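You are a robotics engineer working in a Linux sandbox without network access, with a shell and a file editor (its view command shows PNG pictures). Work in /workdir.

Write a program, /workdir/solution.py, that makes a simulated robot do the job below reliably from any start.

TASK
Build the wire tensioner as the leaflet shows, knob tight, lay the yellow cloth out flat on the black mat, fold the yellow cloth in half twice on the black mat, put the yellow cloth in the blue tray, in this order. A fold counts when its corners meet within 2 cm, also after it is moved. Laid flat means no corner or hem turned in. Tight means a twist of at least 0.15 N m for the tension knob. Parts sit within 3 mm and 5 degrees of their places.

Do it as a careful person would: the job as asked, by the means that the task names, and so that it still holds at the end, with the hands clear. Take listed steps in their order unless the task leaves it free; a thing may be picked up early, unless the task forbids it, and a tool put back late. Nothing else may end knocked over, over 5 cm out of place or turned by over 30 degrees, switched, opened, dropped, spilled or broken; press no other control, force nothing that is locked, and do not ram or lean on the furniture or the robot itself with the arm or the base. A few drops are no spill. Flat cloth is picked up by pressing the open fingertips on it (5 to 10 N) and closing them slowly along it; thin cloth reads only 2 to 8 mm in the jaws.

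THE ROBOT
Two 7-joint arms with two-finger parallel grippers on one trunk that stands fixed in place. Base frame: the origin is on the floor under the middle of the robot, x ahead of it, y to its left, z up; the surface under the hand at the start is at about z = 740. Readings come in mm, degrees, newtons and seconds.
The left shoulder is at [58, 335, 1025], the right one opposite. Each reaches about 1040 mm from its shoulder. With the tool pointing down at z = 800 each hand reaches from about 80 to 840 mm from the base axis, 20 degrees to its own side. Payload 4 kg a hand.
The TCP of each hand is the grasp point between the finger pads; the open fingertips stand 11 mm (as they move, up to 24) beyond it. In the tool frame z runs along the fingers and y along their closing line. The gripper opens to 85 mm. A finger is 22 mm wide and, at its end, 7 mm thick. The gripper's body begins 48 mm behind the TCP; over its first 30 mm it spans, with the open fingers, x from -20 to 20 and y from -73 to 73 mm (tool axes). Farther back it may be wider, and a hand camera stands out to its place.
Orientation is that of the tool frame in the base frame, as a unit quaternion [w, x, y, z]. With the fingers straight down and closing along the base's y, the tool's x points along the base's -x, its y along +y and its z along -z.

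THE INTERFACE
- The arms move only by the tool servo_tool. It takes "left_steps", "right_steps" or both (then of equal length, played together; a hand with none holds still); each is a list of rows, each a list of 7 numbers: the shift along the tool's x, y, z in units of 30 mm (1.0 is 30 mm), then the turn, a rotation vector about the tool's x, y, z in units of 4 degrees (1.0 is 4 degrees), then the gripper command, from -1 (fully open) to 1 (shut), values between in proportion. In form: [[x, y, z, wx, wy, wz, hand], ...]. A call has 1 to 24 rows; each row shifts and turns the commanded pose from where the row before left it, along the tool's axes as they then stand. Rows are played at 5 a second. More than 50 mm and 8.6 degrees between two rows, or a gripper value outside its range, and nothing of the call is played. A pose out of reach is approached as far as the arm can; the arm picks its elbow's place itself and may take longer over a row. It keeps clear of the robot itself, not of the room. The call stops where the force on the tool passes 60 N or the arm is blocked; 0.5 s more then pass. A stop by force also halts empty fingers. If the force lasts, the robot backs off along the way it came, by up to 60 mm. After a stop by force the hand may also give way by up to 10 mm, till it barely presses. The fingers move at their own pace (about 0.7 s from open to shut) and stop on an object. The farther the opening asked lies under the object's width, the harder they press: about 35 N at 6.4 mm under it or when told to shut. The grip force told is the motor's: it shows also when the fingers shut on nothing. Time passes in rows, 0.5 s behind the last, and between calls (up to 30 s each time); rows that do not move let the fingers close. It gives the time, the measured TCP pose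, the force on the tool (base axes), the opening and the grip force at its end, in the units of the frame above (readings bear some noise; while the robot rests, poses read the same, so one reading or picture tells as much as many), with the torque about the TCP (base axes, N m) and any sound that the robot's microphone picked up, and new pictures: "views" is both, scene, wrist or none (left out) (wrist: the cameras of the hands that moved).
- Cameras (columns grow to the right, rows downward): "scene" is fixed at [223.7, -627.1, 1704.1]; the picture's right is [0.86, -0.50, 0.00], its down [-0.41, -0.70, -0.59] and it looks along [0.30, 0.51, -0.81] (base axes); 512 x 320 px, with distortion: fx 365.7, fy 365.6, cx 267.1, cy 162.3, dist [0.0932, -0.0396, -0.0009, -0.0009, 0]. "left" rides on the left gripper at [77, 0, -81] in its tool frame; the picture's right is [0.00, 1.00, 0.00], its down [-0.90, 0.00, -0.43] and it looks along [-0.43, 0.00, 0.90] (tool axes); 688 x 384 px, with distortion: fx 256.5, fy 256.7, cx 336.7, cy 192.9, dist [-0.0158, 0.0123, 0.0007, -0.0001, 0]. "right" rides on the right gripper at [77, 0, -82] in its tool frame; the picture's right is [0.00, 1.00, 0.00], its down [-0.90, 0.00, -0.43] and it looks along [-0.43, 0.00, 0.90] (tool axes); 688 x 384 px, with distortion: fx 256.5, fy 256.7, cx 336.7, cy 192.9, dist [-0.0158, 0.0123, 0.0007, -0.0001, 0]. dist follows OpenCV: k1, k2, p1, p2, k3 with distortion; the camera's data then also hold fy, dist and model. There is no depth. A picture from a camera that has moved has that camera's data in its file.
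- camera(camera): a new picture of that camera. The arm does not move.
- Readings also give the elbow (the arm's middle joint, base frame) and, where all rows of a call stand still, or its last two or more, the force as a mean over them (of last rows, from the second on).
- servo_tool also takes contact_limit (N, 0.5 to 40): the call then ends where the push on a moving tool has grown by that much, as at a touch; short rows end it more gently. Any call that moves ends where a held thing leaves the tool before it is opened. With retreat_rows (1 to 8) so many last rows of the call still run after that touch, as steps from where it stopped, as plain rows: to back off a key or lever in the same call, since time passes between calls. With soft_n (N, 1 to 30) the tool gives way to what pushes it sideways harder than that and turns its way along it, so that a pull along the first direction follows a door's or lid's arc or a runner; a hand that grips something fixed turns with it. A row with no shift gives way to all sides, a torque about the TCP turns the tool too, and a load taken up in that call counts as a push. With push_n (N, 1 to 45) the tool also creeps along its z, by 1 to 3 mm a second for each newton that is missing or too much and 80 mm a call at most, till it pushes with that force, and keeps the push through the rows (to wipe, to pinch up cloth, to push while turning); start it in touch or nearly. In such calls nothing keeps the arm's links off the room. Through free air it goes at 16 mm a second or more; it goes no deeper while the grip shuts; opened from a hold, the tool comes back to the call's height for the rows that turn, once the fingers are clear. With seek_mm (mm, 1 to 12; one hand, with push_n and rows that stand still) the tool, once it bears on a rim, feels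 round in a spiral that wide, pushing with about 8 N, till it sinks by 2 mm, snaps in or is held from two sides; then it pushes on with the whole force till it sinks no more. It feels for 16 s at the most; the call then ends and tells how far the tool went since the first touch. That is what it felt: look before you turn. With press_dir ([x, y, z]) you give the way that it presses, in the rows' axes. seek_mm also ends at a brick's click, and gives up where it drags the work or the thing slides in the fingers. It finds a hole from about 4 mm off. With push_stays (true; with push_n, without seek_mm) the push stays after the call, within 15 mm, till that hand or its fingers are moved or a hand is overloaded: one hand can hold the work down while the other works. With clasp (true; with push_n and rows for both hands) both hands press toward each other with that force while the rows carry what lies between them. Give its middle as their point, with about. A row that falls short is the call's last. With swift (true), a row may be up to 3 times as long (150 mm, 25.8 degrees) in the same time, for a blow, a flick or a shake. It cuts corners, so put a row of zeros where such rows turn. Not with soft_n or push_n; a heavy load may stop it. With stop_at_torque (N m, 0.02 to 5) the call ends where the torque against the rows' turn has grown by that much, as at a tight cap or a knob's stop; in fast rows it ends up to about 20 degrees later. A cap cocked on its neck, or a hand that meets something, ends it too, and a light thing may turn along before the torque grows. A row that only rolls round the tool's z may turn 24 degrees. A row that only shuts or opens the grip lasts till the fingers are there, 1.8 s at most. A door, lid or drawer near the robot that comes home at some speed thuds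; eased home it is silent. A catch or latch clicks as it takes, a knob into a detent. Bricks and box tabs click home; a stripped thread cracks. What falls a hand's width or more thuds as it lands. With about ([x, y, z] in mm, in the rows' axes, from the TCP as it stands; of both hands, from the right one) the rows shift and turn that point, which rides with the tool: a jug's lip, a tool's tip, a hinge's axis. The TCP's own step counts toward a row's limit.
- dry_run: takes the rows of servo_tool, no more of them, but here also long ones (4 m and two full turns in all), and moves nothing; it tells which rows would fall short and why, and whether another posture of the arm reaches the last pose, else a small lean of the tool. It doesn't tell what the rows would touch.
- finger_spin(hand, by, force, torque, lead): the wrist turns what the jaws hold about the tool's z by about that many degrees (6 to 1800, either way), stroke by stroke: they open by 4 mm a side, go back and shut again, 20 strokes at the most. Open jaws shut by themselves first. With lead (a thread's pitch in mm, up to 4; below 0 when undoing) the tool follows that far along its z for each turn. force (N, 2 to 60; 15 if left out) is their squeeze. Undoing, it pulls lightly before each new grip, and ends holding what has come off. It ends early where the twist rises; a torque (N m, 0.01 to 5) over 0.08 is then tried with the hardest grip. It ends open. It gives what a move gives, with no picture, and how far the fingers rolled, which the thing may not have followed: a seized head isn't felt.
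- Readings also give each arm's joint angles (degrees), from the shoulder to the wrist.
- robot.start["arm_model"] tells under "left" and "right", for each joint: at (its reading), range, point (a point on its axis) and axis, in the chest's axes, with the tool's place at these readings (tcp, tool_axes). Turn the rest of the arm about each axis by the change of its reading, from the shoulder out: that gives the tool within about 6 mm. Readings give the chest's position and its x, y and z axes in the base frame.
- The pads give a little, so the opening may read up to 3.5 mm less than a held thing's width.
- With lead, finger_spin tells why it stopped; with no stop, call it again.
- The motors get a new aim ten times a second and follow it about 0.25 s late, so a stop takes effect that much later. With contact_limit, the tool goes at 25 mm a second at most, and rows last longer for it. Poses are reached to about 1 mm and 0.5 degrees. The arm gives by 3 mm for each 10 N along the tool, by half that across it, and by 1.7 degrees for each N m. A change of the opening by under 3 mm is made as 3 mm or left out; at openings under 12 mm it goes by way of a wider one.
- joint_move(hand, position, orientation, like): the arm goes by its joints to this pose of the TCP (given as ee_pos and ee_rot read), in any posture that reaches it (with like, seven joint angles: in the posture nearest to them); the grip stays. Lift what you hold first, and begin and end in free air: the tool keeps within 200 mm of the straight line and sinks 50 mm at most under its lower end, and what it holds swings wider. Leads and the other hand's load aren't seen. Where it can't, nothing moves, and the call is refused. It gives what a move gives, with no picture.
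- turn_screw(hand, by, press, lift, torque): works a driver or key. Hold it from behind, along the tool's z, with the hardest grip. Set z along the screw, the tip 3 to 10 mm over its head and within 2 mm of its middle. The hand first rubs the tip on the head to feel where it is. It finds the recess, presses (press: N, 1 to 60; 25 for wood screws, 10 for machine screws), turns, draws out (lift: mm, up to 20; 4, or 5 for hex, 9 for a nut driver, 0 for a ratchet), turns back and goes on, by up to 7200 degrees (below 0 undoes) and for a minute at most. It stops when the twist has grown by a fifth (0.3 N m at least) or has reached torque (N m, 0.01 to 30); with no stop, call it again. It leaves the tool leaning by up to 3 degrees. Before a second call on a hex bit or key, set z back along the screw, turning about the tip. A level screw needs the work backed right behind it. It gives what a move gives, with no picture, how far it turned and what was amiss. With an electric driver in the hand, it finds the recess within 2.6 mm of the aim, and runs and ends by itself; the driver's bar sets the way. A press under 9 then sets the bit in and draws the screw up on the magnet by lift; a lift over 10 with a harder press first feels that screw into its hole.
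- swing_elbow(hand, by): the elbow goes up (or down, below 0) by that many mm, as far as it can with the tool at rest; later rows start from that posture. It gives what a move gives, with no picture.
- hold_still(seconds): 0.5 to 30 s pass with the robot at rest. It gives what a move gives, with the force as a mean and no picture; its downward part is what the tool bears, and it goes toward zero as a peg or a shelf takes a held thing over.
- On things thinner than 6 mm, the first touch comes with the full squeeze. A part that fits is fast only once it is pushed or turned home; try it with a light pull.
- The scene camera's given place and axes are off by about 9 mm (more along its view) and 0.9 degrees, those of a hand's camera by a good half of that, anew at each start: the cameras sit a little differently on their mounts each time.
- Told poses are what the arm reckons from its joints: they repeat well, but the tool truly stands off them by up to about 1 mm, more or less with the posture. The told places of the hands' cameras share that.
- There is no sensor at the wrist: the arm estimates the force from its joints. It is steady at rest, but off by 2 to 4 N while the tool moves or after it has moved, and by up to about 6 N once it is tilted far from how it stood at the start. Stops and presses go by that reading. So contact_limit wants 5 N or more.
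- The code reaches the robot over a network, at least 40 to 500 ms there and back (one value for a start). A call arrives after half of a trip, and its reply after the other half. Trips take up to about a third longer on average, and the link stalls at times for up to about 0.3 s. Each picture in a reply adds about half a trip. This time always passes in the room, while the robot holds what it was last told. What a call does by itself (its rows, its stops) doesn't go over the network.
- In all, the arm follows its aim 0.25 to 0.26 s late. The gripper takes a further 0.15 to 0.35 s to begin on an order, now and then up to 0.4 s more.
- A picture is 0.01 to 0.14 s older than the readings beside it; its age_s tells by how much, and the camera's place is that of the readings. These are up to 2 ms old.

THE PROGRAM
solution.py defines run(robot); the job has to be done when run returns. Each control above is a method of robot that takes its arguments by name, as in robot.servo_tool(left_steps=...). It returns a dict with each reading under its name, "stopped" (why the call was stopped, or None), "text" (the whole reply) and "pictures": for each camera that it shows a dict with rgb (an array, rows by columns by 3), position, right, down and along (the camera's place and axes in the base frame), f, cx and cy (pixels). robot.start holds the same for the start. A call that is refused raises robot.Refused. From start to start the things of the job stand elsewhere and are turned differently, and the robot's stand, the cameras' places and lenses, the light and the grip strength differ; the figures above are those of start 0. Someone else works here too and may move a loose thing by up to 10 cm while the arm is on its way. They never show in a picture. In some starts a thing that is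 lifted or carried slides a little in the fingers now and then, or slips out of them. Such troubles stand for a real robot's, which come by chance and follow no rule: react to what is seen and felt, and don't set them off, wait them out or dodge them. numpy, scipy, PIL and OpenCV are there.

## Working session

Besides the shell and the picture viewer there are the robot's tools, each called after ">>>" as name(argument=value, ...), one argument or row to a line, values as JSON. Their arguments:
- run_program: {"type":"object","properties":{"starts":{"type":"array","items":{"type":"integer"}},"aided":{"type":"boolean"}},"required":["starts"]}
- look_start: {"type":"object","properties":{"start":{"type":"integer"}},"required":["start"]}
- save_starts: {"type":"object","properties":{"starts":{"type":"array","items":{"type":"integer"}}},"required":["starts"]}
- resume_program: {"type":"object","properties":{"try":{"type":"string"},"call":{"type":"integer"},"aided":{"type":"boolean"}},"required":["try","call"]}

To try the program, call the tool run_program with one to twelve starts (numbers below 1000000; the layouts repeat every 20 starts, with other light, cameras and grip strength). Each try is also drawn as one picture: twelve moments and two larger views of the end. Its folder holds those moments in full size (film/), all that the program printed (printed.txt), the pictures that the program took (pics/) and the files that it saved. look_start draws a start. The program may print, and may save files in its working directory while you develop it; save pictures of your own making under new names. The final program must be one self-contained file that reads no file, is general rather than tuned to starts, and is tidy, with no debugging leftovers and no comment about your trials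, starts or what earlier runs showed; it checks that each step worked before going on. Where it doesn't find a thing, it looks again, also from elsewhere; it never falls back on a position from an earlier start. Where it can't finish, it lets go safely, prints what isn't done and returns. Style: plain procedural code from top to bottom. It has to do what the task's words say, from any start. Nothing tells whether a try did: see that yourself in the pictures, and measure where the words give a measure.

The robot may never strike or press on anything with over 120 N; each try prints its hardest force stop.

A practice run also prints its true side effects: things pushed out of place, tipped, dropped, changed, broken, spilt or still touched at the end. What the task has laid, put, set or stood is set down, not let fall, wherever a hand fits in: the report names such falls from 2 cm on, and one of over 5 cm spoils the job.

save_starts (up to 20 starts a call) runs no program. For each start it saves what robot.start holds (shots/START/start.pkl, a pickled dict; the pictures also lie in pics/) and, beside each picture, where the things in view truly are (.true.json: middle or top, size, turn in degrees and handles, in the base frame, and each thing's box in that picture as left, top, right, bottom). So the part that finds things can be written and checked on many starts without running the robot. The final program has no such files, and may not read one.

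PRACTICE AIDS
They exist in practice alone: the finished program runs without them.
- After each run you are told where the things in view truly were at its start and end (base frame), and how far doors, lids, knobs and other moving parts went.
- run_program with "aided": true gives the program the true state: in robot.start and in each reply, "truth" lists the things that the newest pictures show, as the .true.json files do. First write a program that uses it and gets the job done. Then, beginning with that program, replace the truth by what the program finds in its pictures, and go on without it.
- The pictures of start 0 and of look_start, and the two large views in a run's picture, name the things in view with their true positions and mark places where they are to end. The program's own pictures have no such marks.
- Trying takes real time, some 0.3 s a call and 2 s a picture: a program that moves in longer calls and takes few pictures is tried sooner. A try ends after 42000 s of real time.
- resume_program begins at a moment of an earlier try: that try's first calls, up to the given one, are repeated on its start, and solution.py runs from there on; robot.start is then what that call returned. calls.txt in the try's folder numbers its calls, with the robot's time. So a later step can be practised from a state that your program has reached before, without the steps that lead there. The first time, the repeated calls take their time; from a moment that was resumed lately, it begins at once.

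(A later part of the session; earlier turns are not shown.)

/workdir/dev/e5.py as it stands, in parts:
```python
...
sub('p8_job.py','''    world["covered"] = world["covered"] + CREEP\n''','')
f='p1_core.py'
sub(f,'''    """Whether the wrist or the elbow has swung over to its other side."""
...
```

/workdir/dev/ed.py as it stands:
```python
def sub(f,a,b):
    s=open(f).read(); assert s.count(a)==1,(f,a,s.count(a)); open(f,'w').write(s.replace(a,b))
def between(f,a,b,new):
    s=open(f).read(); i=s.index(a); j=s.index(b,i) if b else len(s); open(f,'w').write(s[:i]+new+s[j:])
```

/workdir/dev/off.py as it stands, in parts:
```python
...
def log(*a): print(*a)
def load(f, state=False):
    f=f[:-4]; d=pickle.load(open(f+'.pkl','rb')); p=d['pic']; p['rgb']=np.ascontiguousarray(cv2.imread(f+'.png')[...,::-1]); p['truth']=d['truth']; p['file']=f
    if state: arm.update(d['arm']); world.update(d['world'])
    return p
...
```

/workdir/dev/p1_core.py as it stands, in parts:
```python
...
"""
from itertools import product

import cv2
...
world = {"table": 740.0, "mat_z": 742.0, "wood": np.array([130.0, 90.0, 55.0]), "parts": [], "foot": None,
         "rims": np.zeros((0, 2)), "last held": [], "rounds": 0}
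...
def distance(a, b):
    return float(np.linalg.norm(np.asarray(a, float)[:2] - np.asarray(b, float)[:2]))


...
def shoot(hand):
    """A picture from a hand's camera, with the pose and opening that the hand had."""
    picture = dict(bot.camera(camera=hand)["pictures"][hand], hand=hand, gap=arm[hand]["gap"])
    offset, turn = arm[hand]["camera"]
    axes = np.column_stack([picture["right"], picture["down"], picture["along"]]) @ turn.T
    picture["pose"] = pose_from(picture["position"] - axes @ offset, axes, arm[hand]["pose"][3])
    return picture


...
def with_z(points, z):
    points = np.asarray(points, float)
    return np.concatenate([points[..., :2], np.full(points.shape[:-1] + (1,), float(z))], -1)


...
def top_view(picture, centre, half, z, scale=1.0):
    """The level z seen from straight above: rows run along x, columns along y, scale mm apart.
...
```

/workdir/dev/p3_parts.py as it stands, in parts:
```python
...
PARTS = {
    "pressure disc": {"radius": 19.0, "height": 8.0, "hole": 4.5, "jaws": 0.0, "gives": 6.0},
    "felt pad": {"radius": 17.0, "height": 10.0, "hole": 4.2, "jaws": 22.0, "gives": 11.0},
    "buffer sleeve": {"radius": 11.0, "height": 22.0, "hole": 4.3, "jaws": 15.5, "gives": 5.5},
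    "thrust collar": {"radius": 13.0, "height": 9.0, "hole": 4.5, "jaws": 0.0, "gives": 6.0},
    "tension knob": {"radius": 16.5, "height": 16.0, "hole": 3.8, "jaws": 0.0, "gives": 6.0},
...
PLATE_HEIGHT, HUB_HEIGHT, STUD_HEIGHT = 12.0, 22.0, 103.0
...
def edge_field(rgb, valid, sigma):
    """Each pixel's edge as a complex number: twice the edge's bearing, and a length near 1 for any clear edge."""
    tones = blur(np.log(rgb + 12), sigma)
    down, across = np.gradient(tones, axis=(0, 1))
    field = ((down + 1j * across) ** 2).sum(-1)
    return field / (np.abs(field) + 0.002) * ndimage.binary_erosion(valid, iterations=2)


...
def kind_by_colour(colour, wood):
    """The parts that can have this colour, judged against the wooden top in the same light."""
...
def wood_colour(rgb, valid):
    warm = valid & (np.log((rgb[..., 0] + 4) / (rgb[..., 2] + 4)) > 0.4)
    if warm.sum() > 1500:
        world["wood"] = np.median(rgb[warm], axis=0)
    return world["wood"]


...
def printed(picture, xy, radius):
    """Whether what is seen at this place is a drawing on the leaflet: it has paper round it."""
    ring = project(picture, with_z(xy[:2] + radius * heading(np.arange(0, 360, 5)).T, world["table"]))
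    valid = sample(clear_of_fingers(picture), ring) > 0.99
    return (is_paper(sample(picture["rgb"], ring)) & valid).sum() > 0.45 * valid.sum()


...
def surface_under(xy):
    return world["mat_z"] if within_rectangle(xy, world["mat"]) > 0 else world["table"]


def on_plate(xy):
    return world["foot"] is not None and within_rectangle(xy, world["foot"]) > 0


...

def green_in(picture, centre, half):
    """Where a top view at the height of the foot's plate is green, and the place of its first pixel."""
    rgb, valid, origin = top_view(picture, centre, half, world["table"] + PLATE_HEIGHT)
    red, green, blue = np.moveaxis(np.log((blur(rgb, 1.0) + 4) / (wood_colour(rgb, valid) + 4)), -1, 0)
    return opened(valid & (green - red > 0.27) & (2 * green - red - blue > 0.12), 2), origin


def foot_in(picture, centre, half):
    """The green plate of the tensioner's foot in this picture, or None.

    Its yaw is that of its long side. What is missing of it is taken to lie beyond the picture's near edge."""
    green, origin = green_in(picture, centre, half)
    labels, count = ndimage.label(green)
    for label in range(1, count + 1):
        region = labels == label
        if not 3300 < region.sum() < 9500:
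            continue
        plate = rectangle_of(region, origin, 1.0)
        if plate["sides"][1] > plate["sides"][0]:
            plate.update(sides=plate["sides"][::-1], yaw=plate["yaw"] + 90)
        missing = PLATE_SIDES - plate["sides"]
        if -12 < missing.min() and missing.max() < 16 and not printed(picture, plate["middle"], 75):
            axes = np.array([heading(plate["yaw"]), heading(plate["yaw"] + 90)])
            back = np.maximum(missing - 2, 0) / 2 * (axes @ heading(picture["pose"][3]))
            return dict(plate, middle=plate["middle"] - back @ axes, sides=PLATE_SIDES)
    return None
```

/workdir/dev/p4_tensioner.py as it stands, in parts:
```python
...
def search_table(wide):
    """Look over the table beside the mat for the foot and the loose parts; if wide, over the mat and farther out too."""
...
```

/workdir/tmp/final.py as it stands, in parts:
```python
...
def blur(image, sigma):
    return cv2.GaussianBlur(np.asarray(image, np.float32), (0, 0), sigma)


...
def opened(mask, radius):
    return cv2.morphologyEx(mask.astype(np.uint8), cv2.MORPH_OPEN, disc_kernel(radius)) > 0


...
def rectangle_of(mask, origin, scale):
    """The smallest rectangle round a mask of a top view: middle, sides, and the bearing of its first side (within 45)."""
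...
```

```bash
cd /workdir/dev; cat > e1.py <<'E'
from ed import *
sub('p1_core.py','from itertools import product\n','import time\nfrom itertools import product\n')
sub('p1_core.py','''    """A picture from a hand's camera, with the pose and opening that the hand had."""
''','''    """A picture from a hand's camera once the arm has settled, with the pose and opening that the hand had."""
    time.sleep(0.2)
''')
between('p3_parts.py','def green_in(','def foot_in(','''def tipped_in(picture, centre, half):
    """What may be parts on their sides near a place: things of a part's size and colour that stand out from the ground.

    A thing's axis runs along its short side or, where its sides are alike, the way in which its shading stays the same."""
    rgb, valid, origin = top_view(picture, centre, half, world["table"] + 14)
    wood, tones = wood_colour(rgb, valid), np.log(blur(rgb, 1.0) + 4)
    change = tones - np.log(cv2.medianBlur(np.uint8(rgb), 61) + 4.0)
    odd = (np.ptp(change, axis=-1) > 0.25) | (np.abs(change[..., 1]) > 0.25)
    odd &= valid & (np.ptp(tones - np.log(wood + 4), axis=-1) > 0.3) & ~green_in(picture, centre, half)[0]
    shading = edge_field(rgb, valid, 0.8)
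    labels, count = ndimage.label(opened(odd, 3))
    found = []
    for label in np.flatnonzero(np.abs(np.bincount(labels.ravel()) - 750) < 600):
        region = labels == label
        box = rectangle_of(region, origin, 1.0)
        if region.sum() < 0.68 * box["sides"].prod() or not over_table(box["middle"]) or printed(picture, box["middle"], 42):
            continue
        if np.ptp(box["sides"]) > 5:
            across = box["sides"][0] > box["sides"][1]
        else:
            across = (shading[ndimage.binary_erosion(region, iterations=4)].sum() * np.exp(-2j * np.radians(box["yaw"]))).real > 0
        for kind in kind_by_colour(np.median(rgb[region], axis=0), wood):
            radius = PARTS[kind]["radius"]
            if -5 < box["sides"].max() - 2 * radius < 12:
                found.append({"kind": kind, "top": with_z(box["middle"], surface_under(box["middle"]) + 2 * radius), "radius": radius,
                              "axis": box["yaw"] + 90 * across, "score": -abs(box["sides"].max() - 2 * radius), "box": box["sides"]})
    return found


def green_in(picture, centre, half):
    """Where a top view at the height of the foot's plate is green, and the place of its first pixel."""
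    rgb, valid, origin = top_view(picture, centre, half, world["table"] + PLATE_HEIGHT)
    red, green, blue = np.moveaxis(np.log((blur(rgb, 1.0) + 4) / (wood_colour(rgb, valid) + 4)), -1, 0)
    valid &= over_table(origin + np.moveaxis(np.indices(valid.shape), 0, -1))
    return opened(valid & (green - red > 0.27) & (2 * green - red - blue > 0.12), 2), origin


''')
sub('p3_parts.py','''def on_plate(xy):''','''def over_table(points):
    """Whether these points lie beyond the table's near edge, which runs just short of the mat."""
    return np.asarray(points)[..., 0] > world["mat"]["middle"][0] - world["mat"]["sides"][0] / 2 - 15


def on_plate(xy):''')
sub('p3_parts.py','''        if -12 < missing.min() and missing.max() < 16 and not printed(picture, plate["middle"], 75):''','''        hub = not region[tuple(np.int32(plate["middle"] - origin))]
        if hub and -12 < missing.min() and missing.max() < 16 and not printed(picture, plate["middle"], 75):''')
sub('p3_parts.py','''    """The green plate of the tensioner's foot in this picture, or None.''','''    """The green plate of the tensioner's foot in this picture, with the hub in its middle, or None.''')
E
cat ed.py; python3 e1.py; sed -n '/^def tipped_in/,/^def foot_in/p' p3_parts.py | tail -14
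cat > tp1.py <<'E'
exec(open('/workdir/dev/off.py').read())
import collections
fs=[f for r in sys.argv[1:] for f in sorted(glob.glob(f'/workdir/runs/{r}*/s*search_table.png'))]
C=collections.Counter(); t0=time.time()
for f in fs:
    p=load(f,True); T=p['truth']; c=p['position'][:2]+(0,-60)
    ft=foot_in(p,c,300); tf=T.get('tensioner foot')
    if ft and (not tf or distance(ft['middle'],tf[0]['centre'])>12): print(f[14:32],'FOOT',ft['middle'],tf and tf[0]['centre'])
    C['foot']+=ft is not None
    for q in tipped_in(p,c,300):
        near=[(k,t) for k in T for t in T[k] if k in PARTS and distance(t['centre'],q['top'])<15]
        if near and near[0][1]['tilt']%180<10 : C['flat']+=1; continue
        C['other']+=1
        print(f[14:32],q['kind'],(q['top'][:2]-world['mat']['middle']).round(),q['box'].round(),round(q['axis']),[(k,t['tilt'],t['yaw']) for k,t in near], world['foot'] and round(distance(q['top'],world['foot']['middle'])))
print(len(fs),C,(time.time()-t0)/len(fs))
E
python3 tp1.py 124 105_start105
```

```text
def sub(f,a,b):
    s=open(f).read(); assert s.count(a)==1,(f,a,s.count(a)); open(f,'w').write(s.replace(a,b))
def between(f,a,b,new):
    s=open(f).read(); i=s.index(a); j=s.index(b,i) if b else len(s); open(f,'w').write(s[:i]+new+s[j:])
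                found.append({"kind": kind, "top": with_z(box["middle"], surface_under(box["middle"]) + 2 * radius), "radius": radius,
                              "axis": box["yaw"] + 90 * across, "score": -abs(box["sides"].max() - 2 * radius), "box": box["sides"]})
    return found


def green_in(picture, centre, half):
    """Where a top view at the height of the foot's plate is green, and the place of its first pixel."""
    rgb, valid, origin = top_view(picture, centre, half, world["table"] + PLATE_HEIGHT)
    red, green, blue = np.moveaxis(np.log((blur(rgb, 1.0) + 4) / (wood_colour(rgb, valid) + 4)), -1, 0)
    valid &= over_table(origin + np.moveaxis(np.indices(valid.shape), 0, -1))
    return opened(valid & (green - red > 0.27) & (2 * green - red - blue > 0.12), 2), origin


def foot_in(picture, centre, half):
124_start146/s016_ pressure disc [-153. -299.] [42. 24.] 83 [] 10
124_start146/s016_ felt pad [-153. -299.] [42. 24.] 83 [] 10
124_start146/s016_ pressure disc [-154. -323.] [33. 17.] 104 [] 17
124_start146/s016_ felt pad [-154. -323.] [33. 17.] 104 [] 17
124_start146/s016_ thrust collar [ 321. -194.] [ 9. 26.] -23 [] 482
124_start147/s016_ tension knob [-177. -293.] [36. 12.] 103 [] 69
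124_start147/s016_ pressure disc [-177. -293.] [36. 12.] 103 [] 69
124_start147/s016_ pressure disc [-115. -298.] [36. 18.] 99 [] 16
124_start147/s016_ felt pad [-115. -298.] [36. 18.] 99 [] 16
124_start147/s016_ felt pad [ 249. -332.] [23. 31.] 0 [] 361
124_start147/s017_ pressure disc [-116. -288.] [47. 25.] 90 [] 10
124_start147/s017_ felt pad [ 253. -297.] [25. 37.] -5 [] 360
124_start147/s017_ thrust collar [ 253. -297.] [25. 37.] -5 [] 360
124_start147/s017_ pressure disc [ 253. -297.] [25. 37.] -5 [] 360
124_start147/s018_ pressure disc [-111. -288.] [47. 24.] 90 [] 5
124_start147/s047_ felt pad [ -64. -330.] [35. 29.] 129 [('felt pad', 24, 149.0)] 66
124_start147/s047_ thrust collar [ -64. -330.] [35. 29.] 129 [('felt pad', 24, 149.0)] 66
124_start147/s047_ pressure disc [ -64. -330.] [35. 29.] 129 [('felt pad', 24, 149.0)] 66
124_start147/s048_ pressure disc [-135. -301.] [37. 19.] 85 [] 32
124_start147/s048_ felt pad [-135. -301.] [37. 19.] 85 [] 32
124_start147/s048_ felt pad [ -64. -330.] [37. 31.] 90 [('felt pad', 24, 149.0)] 65
124_start147/s048_ thrust collar [ -64. -330.] [37. 31.] 90 [('felt pad', 24, 149.0)] 65
124_start147/s048_ pressure disc [ -64. -330.] [37. 31.] 90 [('felt pad', 24, 149.0)] 65
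124_start147/s048_ felt pad [ 248. -335.] [23. 33.] 0 [] 361
124_start147/s049_ pressure disc [-134. -281.] [35. 12.] 93 [] 27
124_start147/s049_ felt pad [-134. -281.] [35. 12.] 93 [] 27
124_start147/s049_ felt pad [ -64. -330.] [38. 34.] 45 [('felt pad', 24, 149.0)] 63
124_start147/s049_ thrust collar [ -64. -330.] [38. 34.] 45 [('felt pad', 24, 149.0)] 63
124_start147/s049_ pressure disc [ -64. -330.] [38. 34.] 45 [('felt pad', 24, 149.0)] 63
124_start147/s049_ felt pad [ 253. -296.] [25. 41.] -3 [] 360
124_start147/s049_ pressure disc [ 253. -296.] [25. 41.] -3 [] 360
124_start147/s050_ felt pad [ -63. -329.] [34. 34.] 45 [('felt pad', 24, 149.0)] 60
124_start147/s050_ thrust collar [ -63. -329.] [34. 34.] 45 [('felt pad', 24, 149.0)] 60
124_start147/s050_ pressure disc [ -63. -329.] [34. 34.] 45 [('felt pad', 24, 149.0)] 60
124_start147/s052_ felt pad [ -63. -331.] [27. 34.] -38 [('felt pad', 24, 149.0)] 64
124_start147/s052_ thrust collar [ -63. -331.] [27. 34.] -38 [('felt pad', 24, 149.0)] 64
124_start147/s052_ pressure disc [ -63. -331.] [27. 34.] -38 [('felt pad', 24, 149.0)] 64
124_start147/s053_ felt pad [ -64. -330.] [29. 34.] 45 [('felt pad', 24, 149.0)] 63
124_start147/s053_ thrust collar [ -64. -330.] [29. 34.] 45 [('felt pad', 24, 149.0)] 63
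124_start147/s053_ pressure disc [ -64. -330.] [29. 34.] 45 [('felt pad', 24, 149.0)] 63
124_start147/s054_ felt pad [ -64. -331.] [34. 34.] 45 [('felt pad', 24, 149.0)] 66
124_start147/s054_ thrust collar [ -64. -331.] [34. 34.] 45 [('felt pad', 24, 149.0)] 66
124_start147/s054_ pressure disc [ -64. -331.] [34. 34.] 45 [('felt pad', 24, 149.0)] 66
124_start147/s055_ felt pad [ -65. -329.] [38. 34.] 45 [('felt pad', 24, 149.0)] 63
124_start147/s055_ thrust collar [ -65. -329.] [38. 34.] 45 [('felt pad', 24, 149.0)] 63
124_start147/s055_ pressure disc [ -65. -329.] [38. 34.] 45 [('felt pad', 24, 149.0)] 63
124_start147/s058_ felt pad [ -63. -330.] [32. 36.] 0 [('felt pad', 24, 149.0)] 60
124_start147/s058_ thrust collar [ -63. -330.] [32. 36.] 0 [('felt pad', 24, 149.0)] 60
124_start147/s058_ pressure disc [ -63. -330.] [32. 36.] 0 [('felt pad', 24, 149.0)] 60
124_start147/s060_ felt pad [ -61. -329.] [29. 31.] 0 [('felt pad', 24, 149.0)] 63
124_start147/s060_ thrust collar [ -61. -329.] [29. 31.] 0 [('felt pad', 24, 149.0)] 63
124_start147/s061_ felt pad [ -65. -328.] [35. 34.] 20 [('felt pad', 24, 149.0)] 60
124_start147/s061_ thrust collar [ -65. -328.] [35. 34.] 20 [('felt pad', 24, 149.0)] 60
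124_start147/s061_ pressure disc [ -65. -328.] [35. 34.] 20 [('felt pad', 24, 149.0)] 60
124_start147/s062_ felt pad [ -64. -329.] [37. 32.] 0 [('felt pad', 24, 149.0)] 64
124_start147/s062_ thrust collar [ -64. -329.] [37. 32.] 0 [('felt pad', 24, 149.0)] 64
124_start147/s062_ pressure disc [ -64. -329.] [37. 32.] 0 [('felt pad', 24, 149.0)] 64
124_start147/s062_ pressure disc [ 248. -332.] [23. 34.] 0 [] 360
124_start147/s062_ felt pad [ 248. -332.] [23. 34.] 0 [] 360
124_start147/s063_ felt pad [-134. -281.] [33. 11.] 90 [] 27
124_start147/s063_ felt pad [ -64. -330.] [38. 34.] 45 [('felt pad', 24, 149.0)] 63
124_start147/s063_ thrust collar [ -64. -330.] [38. 34.] 45 [('felt pad', 24, 149.0)] 63
124_start147/s063_ pressure disc [ -64. -330.] [38. 34.] 45 [('felt pad', 24, 149.0)] 63
124_start147/s063_ felt pad [ 253. -296.] [25. 39.] 0 [] 360
124_start147/s063_ pressure disc [ 253. -296.] [25. 39.] 0 [] 360
124_start147/s064_ tension knob [  92. -701.] [42. 10.] 90 [] 459
124_start147/s064_ felt pad [ 236. -448.] [19. 41.] -5 [] 377
124_start147/s064_ pressure disc [ 236. -448.] [19. 41.] -5 [] 377
124_start147/s066_ felt pad [ -63. -329.] [34. 34.] 45 [('felt pad', 24, 149.0)] 436
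124_start147/s066_ thrust collar [ -63. -329.] [34. 34.] 45 [('felt pad', 24, 149.0)] 436
124_start147/s066_ pressure disc [ -63. -329.] [34. 34.] 45 [('felt pad', 24, 149.0)] 436
124_start148/s017_ pressure disc [-153. -315.] [41. 44.] -28 [] 8
124_start148/s017_ felt pad [-153. -315.] [41. 44.] -28 [] 8
124_start148/s017_ felt pad [ 240. -520.] [38. 21.] 68 [] 435
124_start148/s017_ thrust collar [ 240. -520.] [38. 21.] 68 [] 435
124_start148/s017_ pressure disc [ 240. -520.] [38. 21.] 68 [] 435
124_start148/s081_ FOOT [ 299.78 -270.16] None
124_start148/s081_ thrust collar [-153. -345.] [10. 22.] -27 [] 27
124_start148/s081_ tension knob [-14. -97.] [30. 11.] 83 [] 258
124_start148/s082_ FOOT [ 299.21 -269.85] None
124_start148/s082_ tension knob [ -6. -96.] [29. 13.] 108 [] 264
124_start148/s083_ FOOT [ 300.76 -268.99] None
124_start148/s083_ felt pad [ 240. -520.] [39. 21.] 66 [] 435
124_start148/s083_ pressure disc [ 240. -520.] [39. 21.] 66 [] 435
124_start148/s084_ pressure disc [-166. -311.] [34. 11.] 47 [] 23
124_start148/s084_ felt pad [-166. -311.] [34. 11.] 47 [] 23
124_start148/s084_ buffer sleeve [-150. -305.] [20. 14.] 121 [] 15
124_start148/s085_ thrust collar [273. 200.] [22. 11.] 90 [] 666
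124_start148/s086_ tension knob [-13. -79.] [31. 31.] 90 [] 274
124_start148/s087_ FOOT [ 299.06 -269.72] None
124_start148/s087_ thrust collar [-153. -345.] [10. 22.] -27 [] 27
124_start148/s087_ tension knob [-14. -97.] [30. 11.] 83 [] 257
124_start148/s088_ FOOT [ 298.85 -269.31] None
124_start148/s089_ FOOT [ 300.49 -269.09] None
124_start148/s092_ felt pad [-167. -311.] [33. 12.] 45 [] 480
124_start148/s092_ buffer sleeve [-149. -305.] [21. 14.] 122 [] 493
124_start148/s168_ tension knob [ -77. -267.] [18. 33.] 0 [('tension knob', 90, -92.0)] 563
124_start148/s169_ tension knob [ -87. -266.] [20. 36.] -4 [('tension knob', 90, -92.0)] 80
124_start148/s171_ felt pad [-167. -311.] [33. 11.] 45 [] 24
124_start148/s171_ buffer sleeve [-150. -305.] [20. 14.] 121 [] 15
124_start148/s175_ thrust collar [-152. -344.] [10. 23.] -27 [] 27
124_start148/s175_ tension knob [ -78. -267.] [18. 33.] 0 [('tension knob', 90, -92.0)] 85
124_start148/s176_ tension knob [ -87. -266.] [20. 35.] -4 [('tension knob', 90, -92.0)] 79
124_start148/s178_ tension knob [  90. -704.] [31. 11.] 90 [] 450
124_start148/s180_ pressure disc [-167. -310.] [34. 11.] 47 [] 484
124_start148/s180_ felt pad [-167. -310.] [34. 11.] 47 [] 484
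124_start148/s180_ buffer sleeve [-148. -305.] [19. 13.] 128 [] 497
124_start148/s182_ thrust collar [286. 249.] [23. 11.] 79 [] 713
124_start148/s184_ tension knob [ -77. -267.] [18. 33.] 0 [('tension knob', 90, -92.0)] 85
124_start148/s185_ tension knob [ -87. -266.] [20. 36.] -4 [('tension knob', 90, -92.0)] 80
124_start148/s189_ pressure disc [-167. -310.] [34. 10.] 45 [] 484
124_start148/s189_ felt pad [-167. -310.] [34. 10.] 45 [] 484
124_start148/s189_ buffer sleeve [-150. -305.] [19. 14.] 121 [] 496
124_start151/s018_ pressure disc [  50. -521.] [35. 14.] 90 [] 312
124_start151/s018_ felt pad [  50. -521.] [35. 14.] 90 [] 312
124_start152/s016_ pressure disc [ 274. -240.] [25. 41.] -15 [] 360
124_start152/s016_ felt pad [ 274. -240.] [25. 41.] -15 [] 360
124_start152/s017_ pressure disc [ -88. -282.] [41. 16.] 90 [] 12
124_start152/s017_ felt pad [ -88. -282.] [41. 16.] 90 [] 12
124_start152/s018_ pressure disc [ -84. -285.] [34. 12.] 90 [] 12
124_start152/s018_ felt pad [ -84. -285.] [34. 12.] 90 [] 12
124_start152/s018_ thrust collar [  54. -285.] [23. 11.] 90 [] 137
124_start153/s015_ felt pad [ 118. -368.] [33. 14.] 45 [] None
124_start153/s015_ pressure disc [ 168. -417.] [40. 12.] 58 [] None
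124_start153/s015_ felt pad [ 168. -417.] [40. 12.] 58 [] None
124_start153/s016_ felt pad [ 115. -367.] [31. 13.] 51 [] None
124_start153/s016_ thrust collar [ 115. -367.] [31. 13.] 51 [] None
124_start153/s016_ thrust collar [ 109. -417.] [12. 26.] 19 [] None
124_start153/s018_ felt pad [ -21. -284.] [33. 13.] 90 [] 158
124_start153/s018_ pressure disc [ 101. -379.] [20. 42.] 31 [] 6
124_start153/s018_ felt pad [ 101. -379.] [20. 42.] 31 [] 6
124_start153/s018_ thrust collar [ 147. -409.] [21.  9.] 117 [] 52
124_start153/s018_ pressure disc [ 167. -358.] [43. 12.] 103 [] 64
124_start153/s018_ felt pad [ 167. -358.] [43. 12.] 103 [] 64
124_start153/s018_ thrust collar [ 205. -487.] [10. 27.] 0 [] 148
124_start154/s015_ thrust collar [ -82. -512.] [29. 15.] 90 [] None
124_start154/s016_ tension knob [-195. -371.] [36. 12.] 114 [] 77
124_start154/s016_ pressure disc [-195. -371.] [36. 12.] 114 [] 77
124_start154/s017_ tension knob [-195. -312.] [35. 11.] 65 [] 79
124_start154/s017_ pressure disc [-195. -312.] [35. 11.] 65 [] 79
124_start154/s017_ felt pad [ 246. -301.] [29. 38.] 8 [] 370
124_start154/s017_ thrust collar [ 246. -301.] [29. 38.] 8 [] 370
124_start154/s017_ pressure disc [ 246. -301.] [29. 38.] 8 [] 370
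124_start154/s017_ pressure disc [ 250. -344.] [22. 49.] 8 [] 372
124_start154/s017_ thrust collar [ 253. -379.] [23. 17.] 49 [] 377
124_start155/s017_ felt pad [ 262. -295.] [29. 30.] 90 [] 393
124_start155/s017_ thrust collar [ 262. -295.] [29. 30.] 90 [] 393
124_start156/s015_ tension knob [-190. -198.] [30. 18.] 90 [] None
124_start156/s015_ felt pad [-146. -250.] [12. 29.] -45 [] None
124_start156/s016_ pressure disc [-162. -240.] [42. 43.] 0 [] 8
124_start156/s016_ felt pad [-162. -240.] [42. 43.] 0 [] 8
124_start156/s016_ felt pad [ 243. -329.] [22. 45.] 6 [] 406
124_start156/s016_ pressure disc [ 243. -329.] [22. 45.] 6 [] 406
124_start156/s017_ felt pad [ 239. -288.] [30. 31.] 90 [] 394
124_start156/s017_ thrust collar [ 239. -288.] [30. 31.] 90 [] 394
124_start157/s016_ tension knob [-183. -209.] [31. 22.] 86 [] 59
124_start157/s016_ pressure disc [-149. -253.] [41. 43.] 0 [] 7
124_start157/s016_ felt pad [-149. -253.] [41. 43.] 0 [] 7
124_start157/s017_ pressure disc [-149. -263.] [37. 12.] 90 [] 15
124_start157/s017_ felt pad [-149. -263.] [37. 12.] 90 [] 15
124_start157/s017_ thrust collar [ 339. -579.] [13. 21.] -18 [] 581
124_start157/s061_ felt pad [-156. -318.] [32. 30.] 90 [('felt pad', 25, 166.0)] 67
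124_start157/s061_ thrust collar [-156. -318.] [32. 30.] 90 [('felt pad', 25, 166.0)] 67
124_start157/s061_ buffer sleeve [ -56. -130.] [24. 29.] -11 [('buffer sleeve', 90, -11.0)] 149
124_start157/s062_ felt pad [-157. -319.] [36. 24.] 45 [('felt pad', 25, 166.0)] 69
124_start157/s062_ thrust collar [-157. -319.] [36. 24.] 45 [('felt pad', 25, 166.0)] 69
124_start157/s062_ pressure disc [-157. -319.] [36. 24.] 45 [('felt pad', 25, 166.0)] 69
124_start157/s062_ buffer sleeve [ -55. -130.] [28. 28.] 80 [('buffer sleeve', 90, -11.0)] 149
124_start157/s063_ felt pad [-156. -318.] [28. 39.] 24 [('felt pad', 25, 166.0)] 68
124_start157/s063_ pressure disc [-156. -318.] [28. 39.] 24 [('felt pad', 25, 166.0)] 68
124_start157/s064_ felt pad [-155. -318.] [34. 32.] 45 [('felt pad', 25, 166.0)] 54
124_start157/s064_ thrust collar [-155. -318.] [34. 32.] 45 [('felt pad', 25, 166.0)] 54
124_start157/s064_ pressure disc [-155. -318.] [34. 32.] 45 [('felt pad', 25, 166.0)] 54
124_start157/s066_ buffer sleeve [ -56. -131.] [25. 27.] 79 [('buffer sleeve', 90, -11.0)] 162
124_start157/s066_ pressure disc [ 283. -244.] [34. 12.] 90 [] 431
124_start157/s066_ felt pad [ 283. -244.] [34. 12.] 90 [] 431
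124_start157/s067_ felt pad [-156. -319.] [34. 29.] 45 [('felt pad', 25, 166.0)] 55
124_start157/s067_ thrust collar [-156. -319.] [34. 29.] 45 [('felt pad', 25, 166.0)] 55
124_start157/s067_ pressure disc [-156. -319.] [34. 29.] 45 [('felt pad', 25, 166.0)] 55
124_start157/s067_ buffer sleeve [ -56. -130.] [24. 29.] -9 [('buffer sleeve', 90, -11.0)] 163
124_start157/s068_ felt pad [-157. -319.] [36. 24.] 45 [('felt pad', 25, 166.0)] 69
124_start157/s068_ thrust collar [-157. -319.] [36. 24.] 45 [('felt pad', 25, 166.0)] 69
124_start157/s068_ pressure disc [-157. -319.] [36. 24.] 45 [('felt pad', 25, 166.0)] 69
124_start157/s068_ buffer sleeve [ -55. -130.] [28. 27.] 79 [('buffer sleeve', 90, -11.0)] 150
124_start157/s069_ felt pad [-156. -318.] [38. 28.] 45 [('felt pad', 25, 166.0)] 67
124_start157/s069_ thrust collar [-156. -318.] [38. 28.] 45 [('felt pad', 25, 166.0)] 67
124_start157/s069_ pressure disc [-156. -318.] [38. 28.] 45 [('felt pad', 25, 166.0)] 67
124_start157/s069_ thrust collar [ 339. -579.] [13. 24.] -17 [] 581
124_start157/s070_ tension knob [  97. -699.] [37.  7.] 90 [] 499
124_start157/s072_ felt pad [-155. -318.] [31. 35.] 117 [('felt pad', 25, 166.0)] 478
124_start157/s072_ thrust collar [-155. -318.] [31. 35.] 117 [('felt pad', 25, 166.0)] 478
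124_start157/s072_ pressure disc [-155. -318.] [31. 35.] 117 [('felt pad', 25, 166.0)] 478
124_start157/s074_ buffer sleeve [ -56. -131.] [24. 27.] 81 [('buffer sleeve', 90, -11.0)] 690
124_start157/s075_ felt pad [-156. -320.] [34. 28.] 45 [('felt pad', 25, 166.0)] 476
124_start157/s075_ thrust collar [-156. -320.] [34. 28.] 45 [('felt pad', 25, 166.0)] 476
124_start157/s075_ pressure disc [-156. -320.] [34. 28.] 45 [('felt pad', 25, 166.0)] 476
124_start157/s075_ buffer sleeve [ -56. -131.] [24. 30.] -7 [('buffer sleeve', 90, -11.0)] 690
124_start157/s076_ felt pad [-157. -319.] [36. 24.] 45 [('felt pad', 25, 166.0)] 69
124_start157/s076_ thrust collar [-157. -319.] [36. 24.] 45 [('felt pad', 25, 166.0)] 69
124_start157/s076_ pressure disc [-157. -319.] [36. 24.] 45 [('felt pad', 25, 166.0)] 69
124_start157/s076_ buffer sleeve [ -55. -130.] [28. 27.] 79 [('buffer sleeve', 90, -11.0)] 149
124_start157/s077_ felt pad [-157. -318.] [27. 39.] 35 [('felt pad', 25, 166.0)] 68
124_start157/s077_ pressure disc [-157. -318.] [27. 39.] 35 [('felt pad', 25, 166.0)] 68
124_start157/s077_ thrust collar [ 339. -579.] [13. 21.] -10 [] 581
124_start157/s080_ felt pad [-156. -319.] [32. 35.] 90 [('felt pad', 25, 166.0)] 477
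124_start157/s080_ thrust collar [-156. -319.] [32. 35.] 90 [('felt pad', 25, 166.0)] 477
124_start157/s080_ pressure disc [-156. -319.] [32. 35.] 90 [('felt pad', 25, 166.0)] 477
124_start158/s016_ tension knob [-193. -291.] [33. 12.] 98 [] 70
124_start158/s016_ pressure disc [-193. -291.] [33. 12.] 98 [] 70
124_start158/s017_ pressure disc [-130. -286.] [46. 24.] 90 [] 11
124_start158/s018_ pressure disc [-125. -284.] [46. 27.] 90 [] 6
124_start158/s018_ felt pad [-125. -284.] [46. 27.] 90 [] 6
124_start158/s062_ tension knob [-193. -292.] [37. 12.] 103 [] 72
124_start158/s062_ pressure disc [-193. -292.] [37. 12.] 103 [] 72
124_start158/s062_ thrust collar [ 275. -177.] [13. 24.] -35 [] 411
124_start158/s063_ thrust collar [-151. -277.] [28. 11.] 90 [] 31
124_start159/s016_ thrust collar [-113. -300.] [25. 11.] 108 [] 53
124_start159/s017_ pressure disc [ -66. -293.] [47. 25.] 90 [] 8
124_start159/s018_ pressure disc [ -67. -293.] [38. 22.] 45 [] 8
124_start159/s018_ felt pad [ -67. -293.] [38. 22.] 45 [] 8
105_start105/s016_ pressure disc [ 255. -324.] [23. 42.] 0 [] None
105_start105/s016_ felt pad [ 255. -324.] [23. 42.] 0 [] None
105_start105/s017_ pressure disc [ -29. -388.] [41. 44.] -17 [] None
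105_start105/s017_ felt pad [ -29. -388.] [41. 44.] -17 [] None
105_start105/s017_ felt pad [ 254. -281.] [27. 34.] 0 [] None
105_start105/s017_ thrust collar [ 254. -281.] [27. 34.] 0 [] None
105_start105/s017_ pressure disc [ 254. -281.] [27. 34.] 0 [] None
105_start105/s042_ pressure disc [ 255. -325.] [22. 42.] 0 [] 290
105_start105/s042_ felt pad [ 255. -325.] [22. 42.] 0 [] 290
105_start105/s043_ felt pad [ 254. -281.] [28. 34.] 0 [] 301
105_start105/s043_ thrust collar [ 254. -281.] [28. 34.] 0 [] 301
105_start105/s043_ pressure disc [ 254. -281.] [28. 34.] 0 [] 301
105_start105/s075_ pressure disc [ 255. -326.] [23. 45.] 5 [] 289
105_start105/s075_ felt pad [ 255. -326.] [23. 45.] 5 [] 289
105_start105/s076_ felt pad [ 254. -282.] [28. 34.] 0 [] 300
105_start105/s076_ thrust collar [ 254. -282.] [28. 34.] 0 [] 300
105_start105/s076_ pressure disc [ 254. -282.] [28. 34.] 0 [] 300
105_start105/s079_ tension knob [ 278. -250.] [10. 31.] -27 [] 335
105_start105/s081_ pressure disc [ 255. -325.] [22. 41.] 0 [] 290
105_start105/s081_ felt pad [ 255. -325.] [22. 41.] 0 [] 290
105_start105/s082_ felt pad [ 254. -283.] [27. 38.] 0 [] 301
105_start105/s082_ pressure disc [ 254. -283.] [27. 38.] 0 [] 301
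105_start105/s083_ felt pad [ 258. -433.] [22. 34.] 0 [] 289
105_start105/s083_ thrust collar [ 258. -433.] [22. 34.] 0 [] 289
105_start105/s083_ pressure disc [ 258. -433.] [22. 34.] 0 [] 289
105_start105/s086_ thrust collar [-226.  253.] [ 8. 24.] 0 [] 671
105_start105/s087_ tension knob [ 278. -251.] [11. 33.] -24 [] 335
105_start105/s089_ pressure disc [ 255. -323.] [22. 45.] 3 [] 291
105_start105/s089_ felt pad [ 255. -323.] [22. 45.] 3 [] 291
105_start105/s090_ felt pad [ 254. -280.] [27. 36.] 3 [] 302
105_start105/s090_ thrust collar [ 254. -280.] [27. 36.] 3 [] 302
105_start105/s090_ pressure disc [ 254. -280.] [27. 36.] 3 [] 302
105_start105/s091_ felt pad [ 257. -432.] [21. 32.] 0 [] 287
105_start105/s091_ thrust collar [ 257. -432.] [21. 32.] 0 [] 287
156 Counter({'flat': 591, 'other': 248, 'foot': 83}) 0.15846283313555595
```

```bash
cd /workdir/dev; python3 - <<'E'
exec(open('/workdir/dev/off.py').read())
last=None
for f in sorted(glob.glob('/workdir/runs/105_start105/s0[6-9]*.pkl')):
    d=pickle.load(open(f,'rb')); t=d['truth'].get('buffer sleeve')
    s=t and (t[0]['centre'],t[0]['tilt'])
    if s!=last: print(f[27:],s)
    last=s
print(d['world']['mat'],d['world']['foot'])
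E
cat c48.py; cat c52.py; cat mk.sh; cat p8_job.py | sed -n '/^def do_job/,$p'
```

```text
s060_r_inspect_part.pkl ([630.0, -233.0, 751.0], 0)
s062_r_take_part.pkl ([630.0, -232.0, 751.0], 0)
s063_r_locate_stud.pkl ([355.0, -375.0, 869.0], 0)
s064_r_bring_over_stud.pkl ([417.0, -389.0, 860.0], 0)
s065_r_inspect_part.pkl ([444.0, -60.0, 753.0], 0)
s068_r_locate_stud.pkl ([73.0, -166.0, 54.0], 90)
s069_r_on_stack.pkl ([72.0, -165.0, 56.0], 90)
{'middle': array([444.,  -0.]), 'sides': array([422., 442.]), 'yaw': 0.0} {'middle': array([ 417.84, -388.8 ]), 'sides': array([100.,  80.]), 'yaw': -10.573532104492188}
CAP = 2300
_look, _lies = look_at_mat, lies_in_tray
def look_at_mat():
    if DBG["time"] > CAP: raise Trouble("time cap")
    return _look()
def lies_in_tray():
    good = _lies(); log("GOOD" if good else "BAD")
    return good and DBG["time"] > CAP - 450
def run(robot):
    global bot
    bot = robot
    restore(robot)
    try:
        seat = STUD_HEIGHT - HUB_HEIGHT - sum(PARTS[k]["height"] for k in LEAFLET_ORDER[:-1])
        world["parts"] = []
        stack_part("thrust collar", seat)
        log("STACKED")
    except Trouble as r: log("TROUBLE", r)
    park("right")
#!/bin/bash
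cd /workdir/dev; cat p[0-9]*.py dbg.py "$@" > ../solution.py; python3 -m py_compile ../solution.py; date
def do_job(left_to_do):
    """Do the steps in their order, and keep the list of those that are not done."""
    survey()
    build_tensioner()
    del left_to_do[0]
    log("BUILT")
    fetch_cloth()
    cloth_steps = list(left_to_do)
    for _ in range(ATTEMPTS):
        left_to_do[:] = cloth_steps
        outline = lay_flat()
        log("FLAT")
        del left_to_do[0]
        outline = fold_twice(outline)
        if outline is not None and put_in_tray(outline) and lies_in_tray():
            left_to_do.clear()
            return
        let_go()
    raise Trouble("the cloth's corners did not stay together")


def run(robot):
    global bot
    bot = robot
    begin(robot)
    note(robot.start)
    note_cameras(robot.start)
    left_to_do = ["build the tensioner", "lay the cloth out flat", "fold the cloth twice", "put the cloth in the tray"]
    try:
        do_job(left_to_do)
    except (Trouble, robot.Refused) as reason:
        print("Not done: %s (%s)." % (", ".join(left_to_do), reason))
        log("TROUBLE", reason)
        let_go()
    for hand in HANDS:
        park(hand)
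    log("DONE", left_to_do)
```

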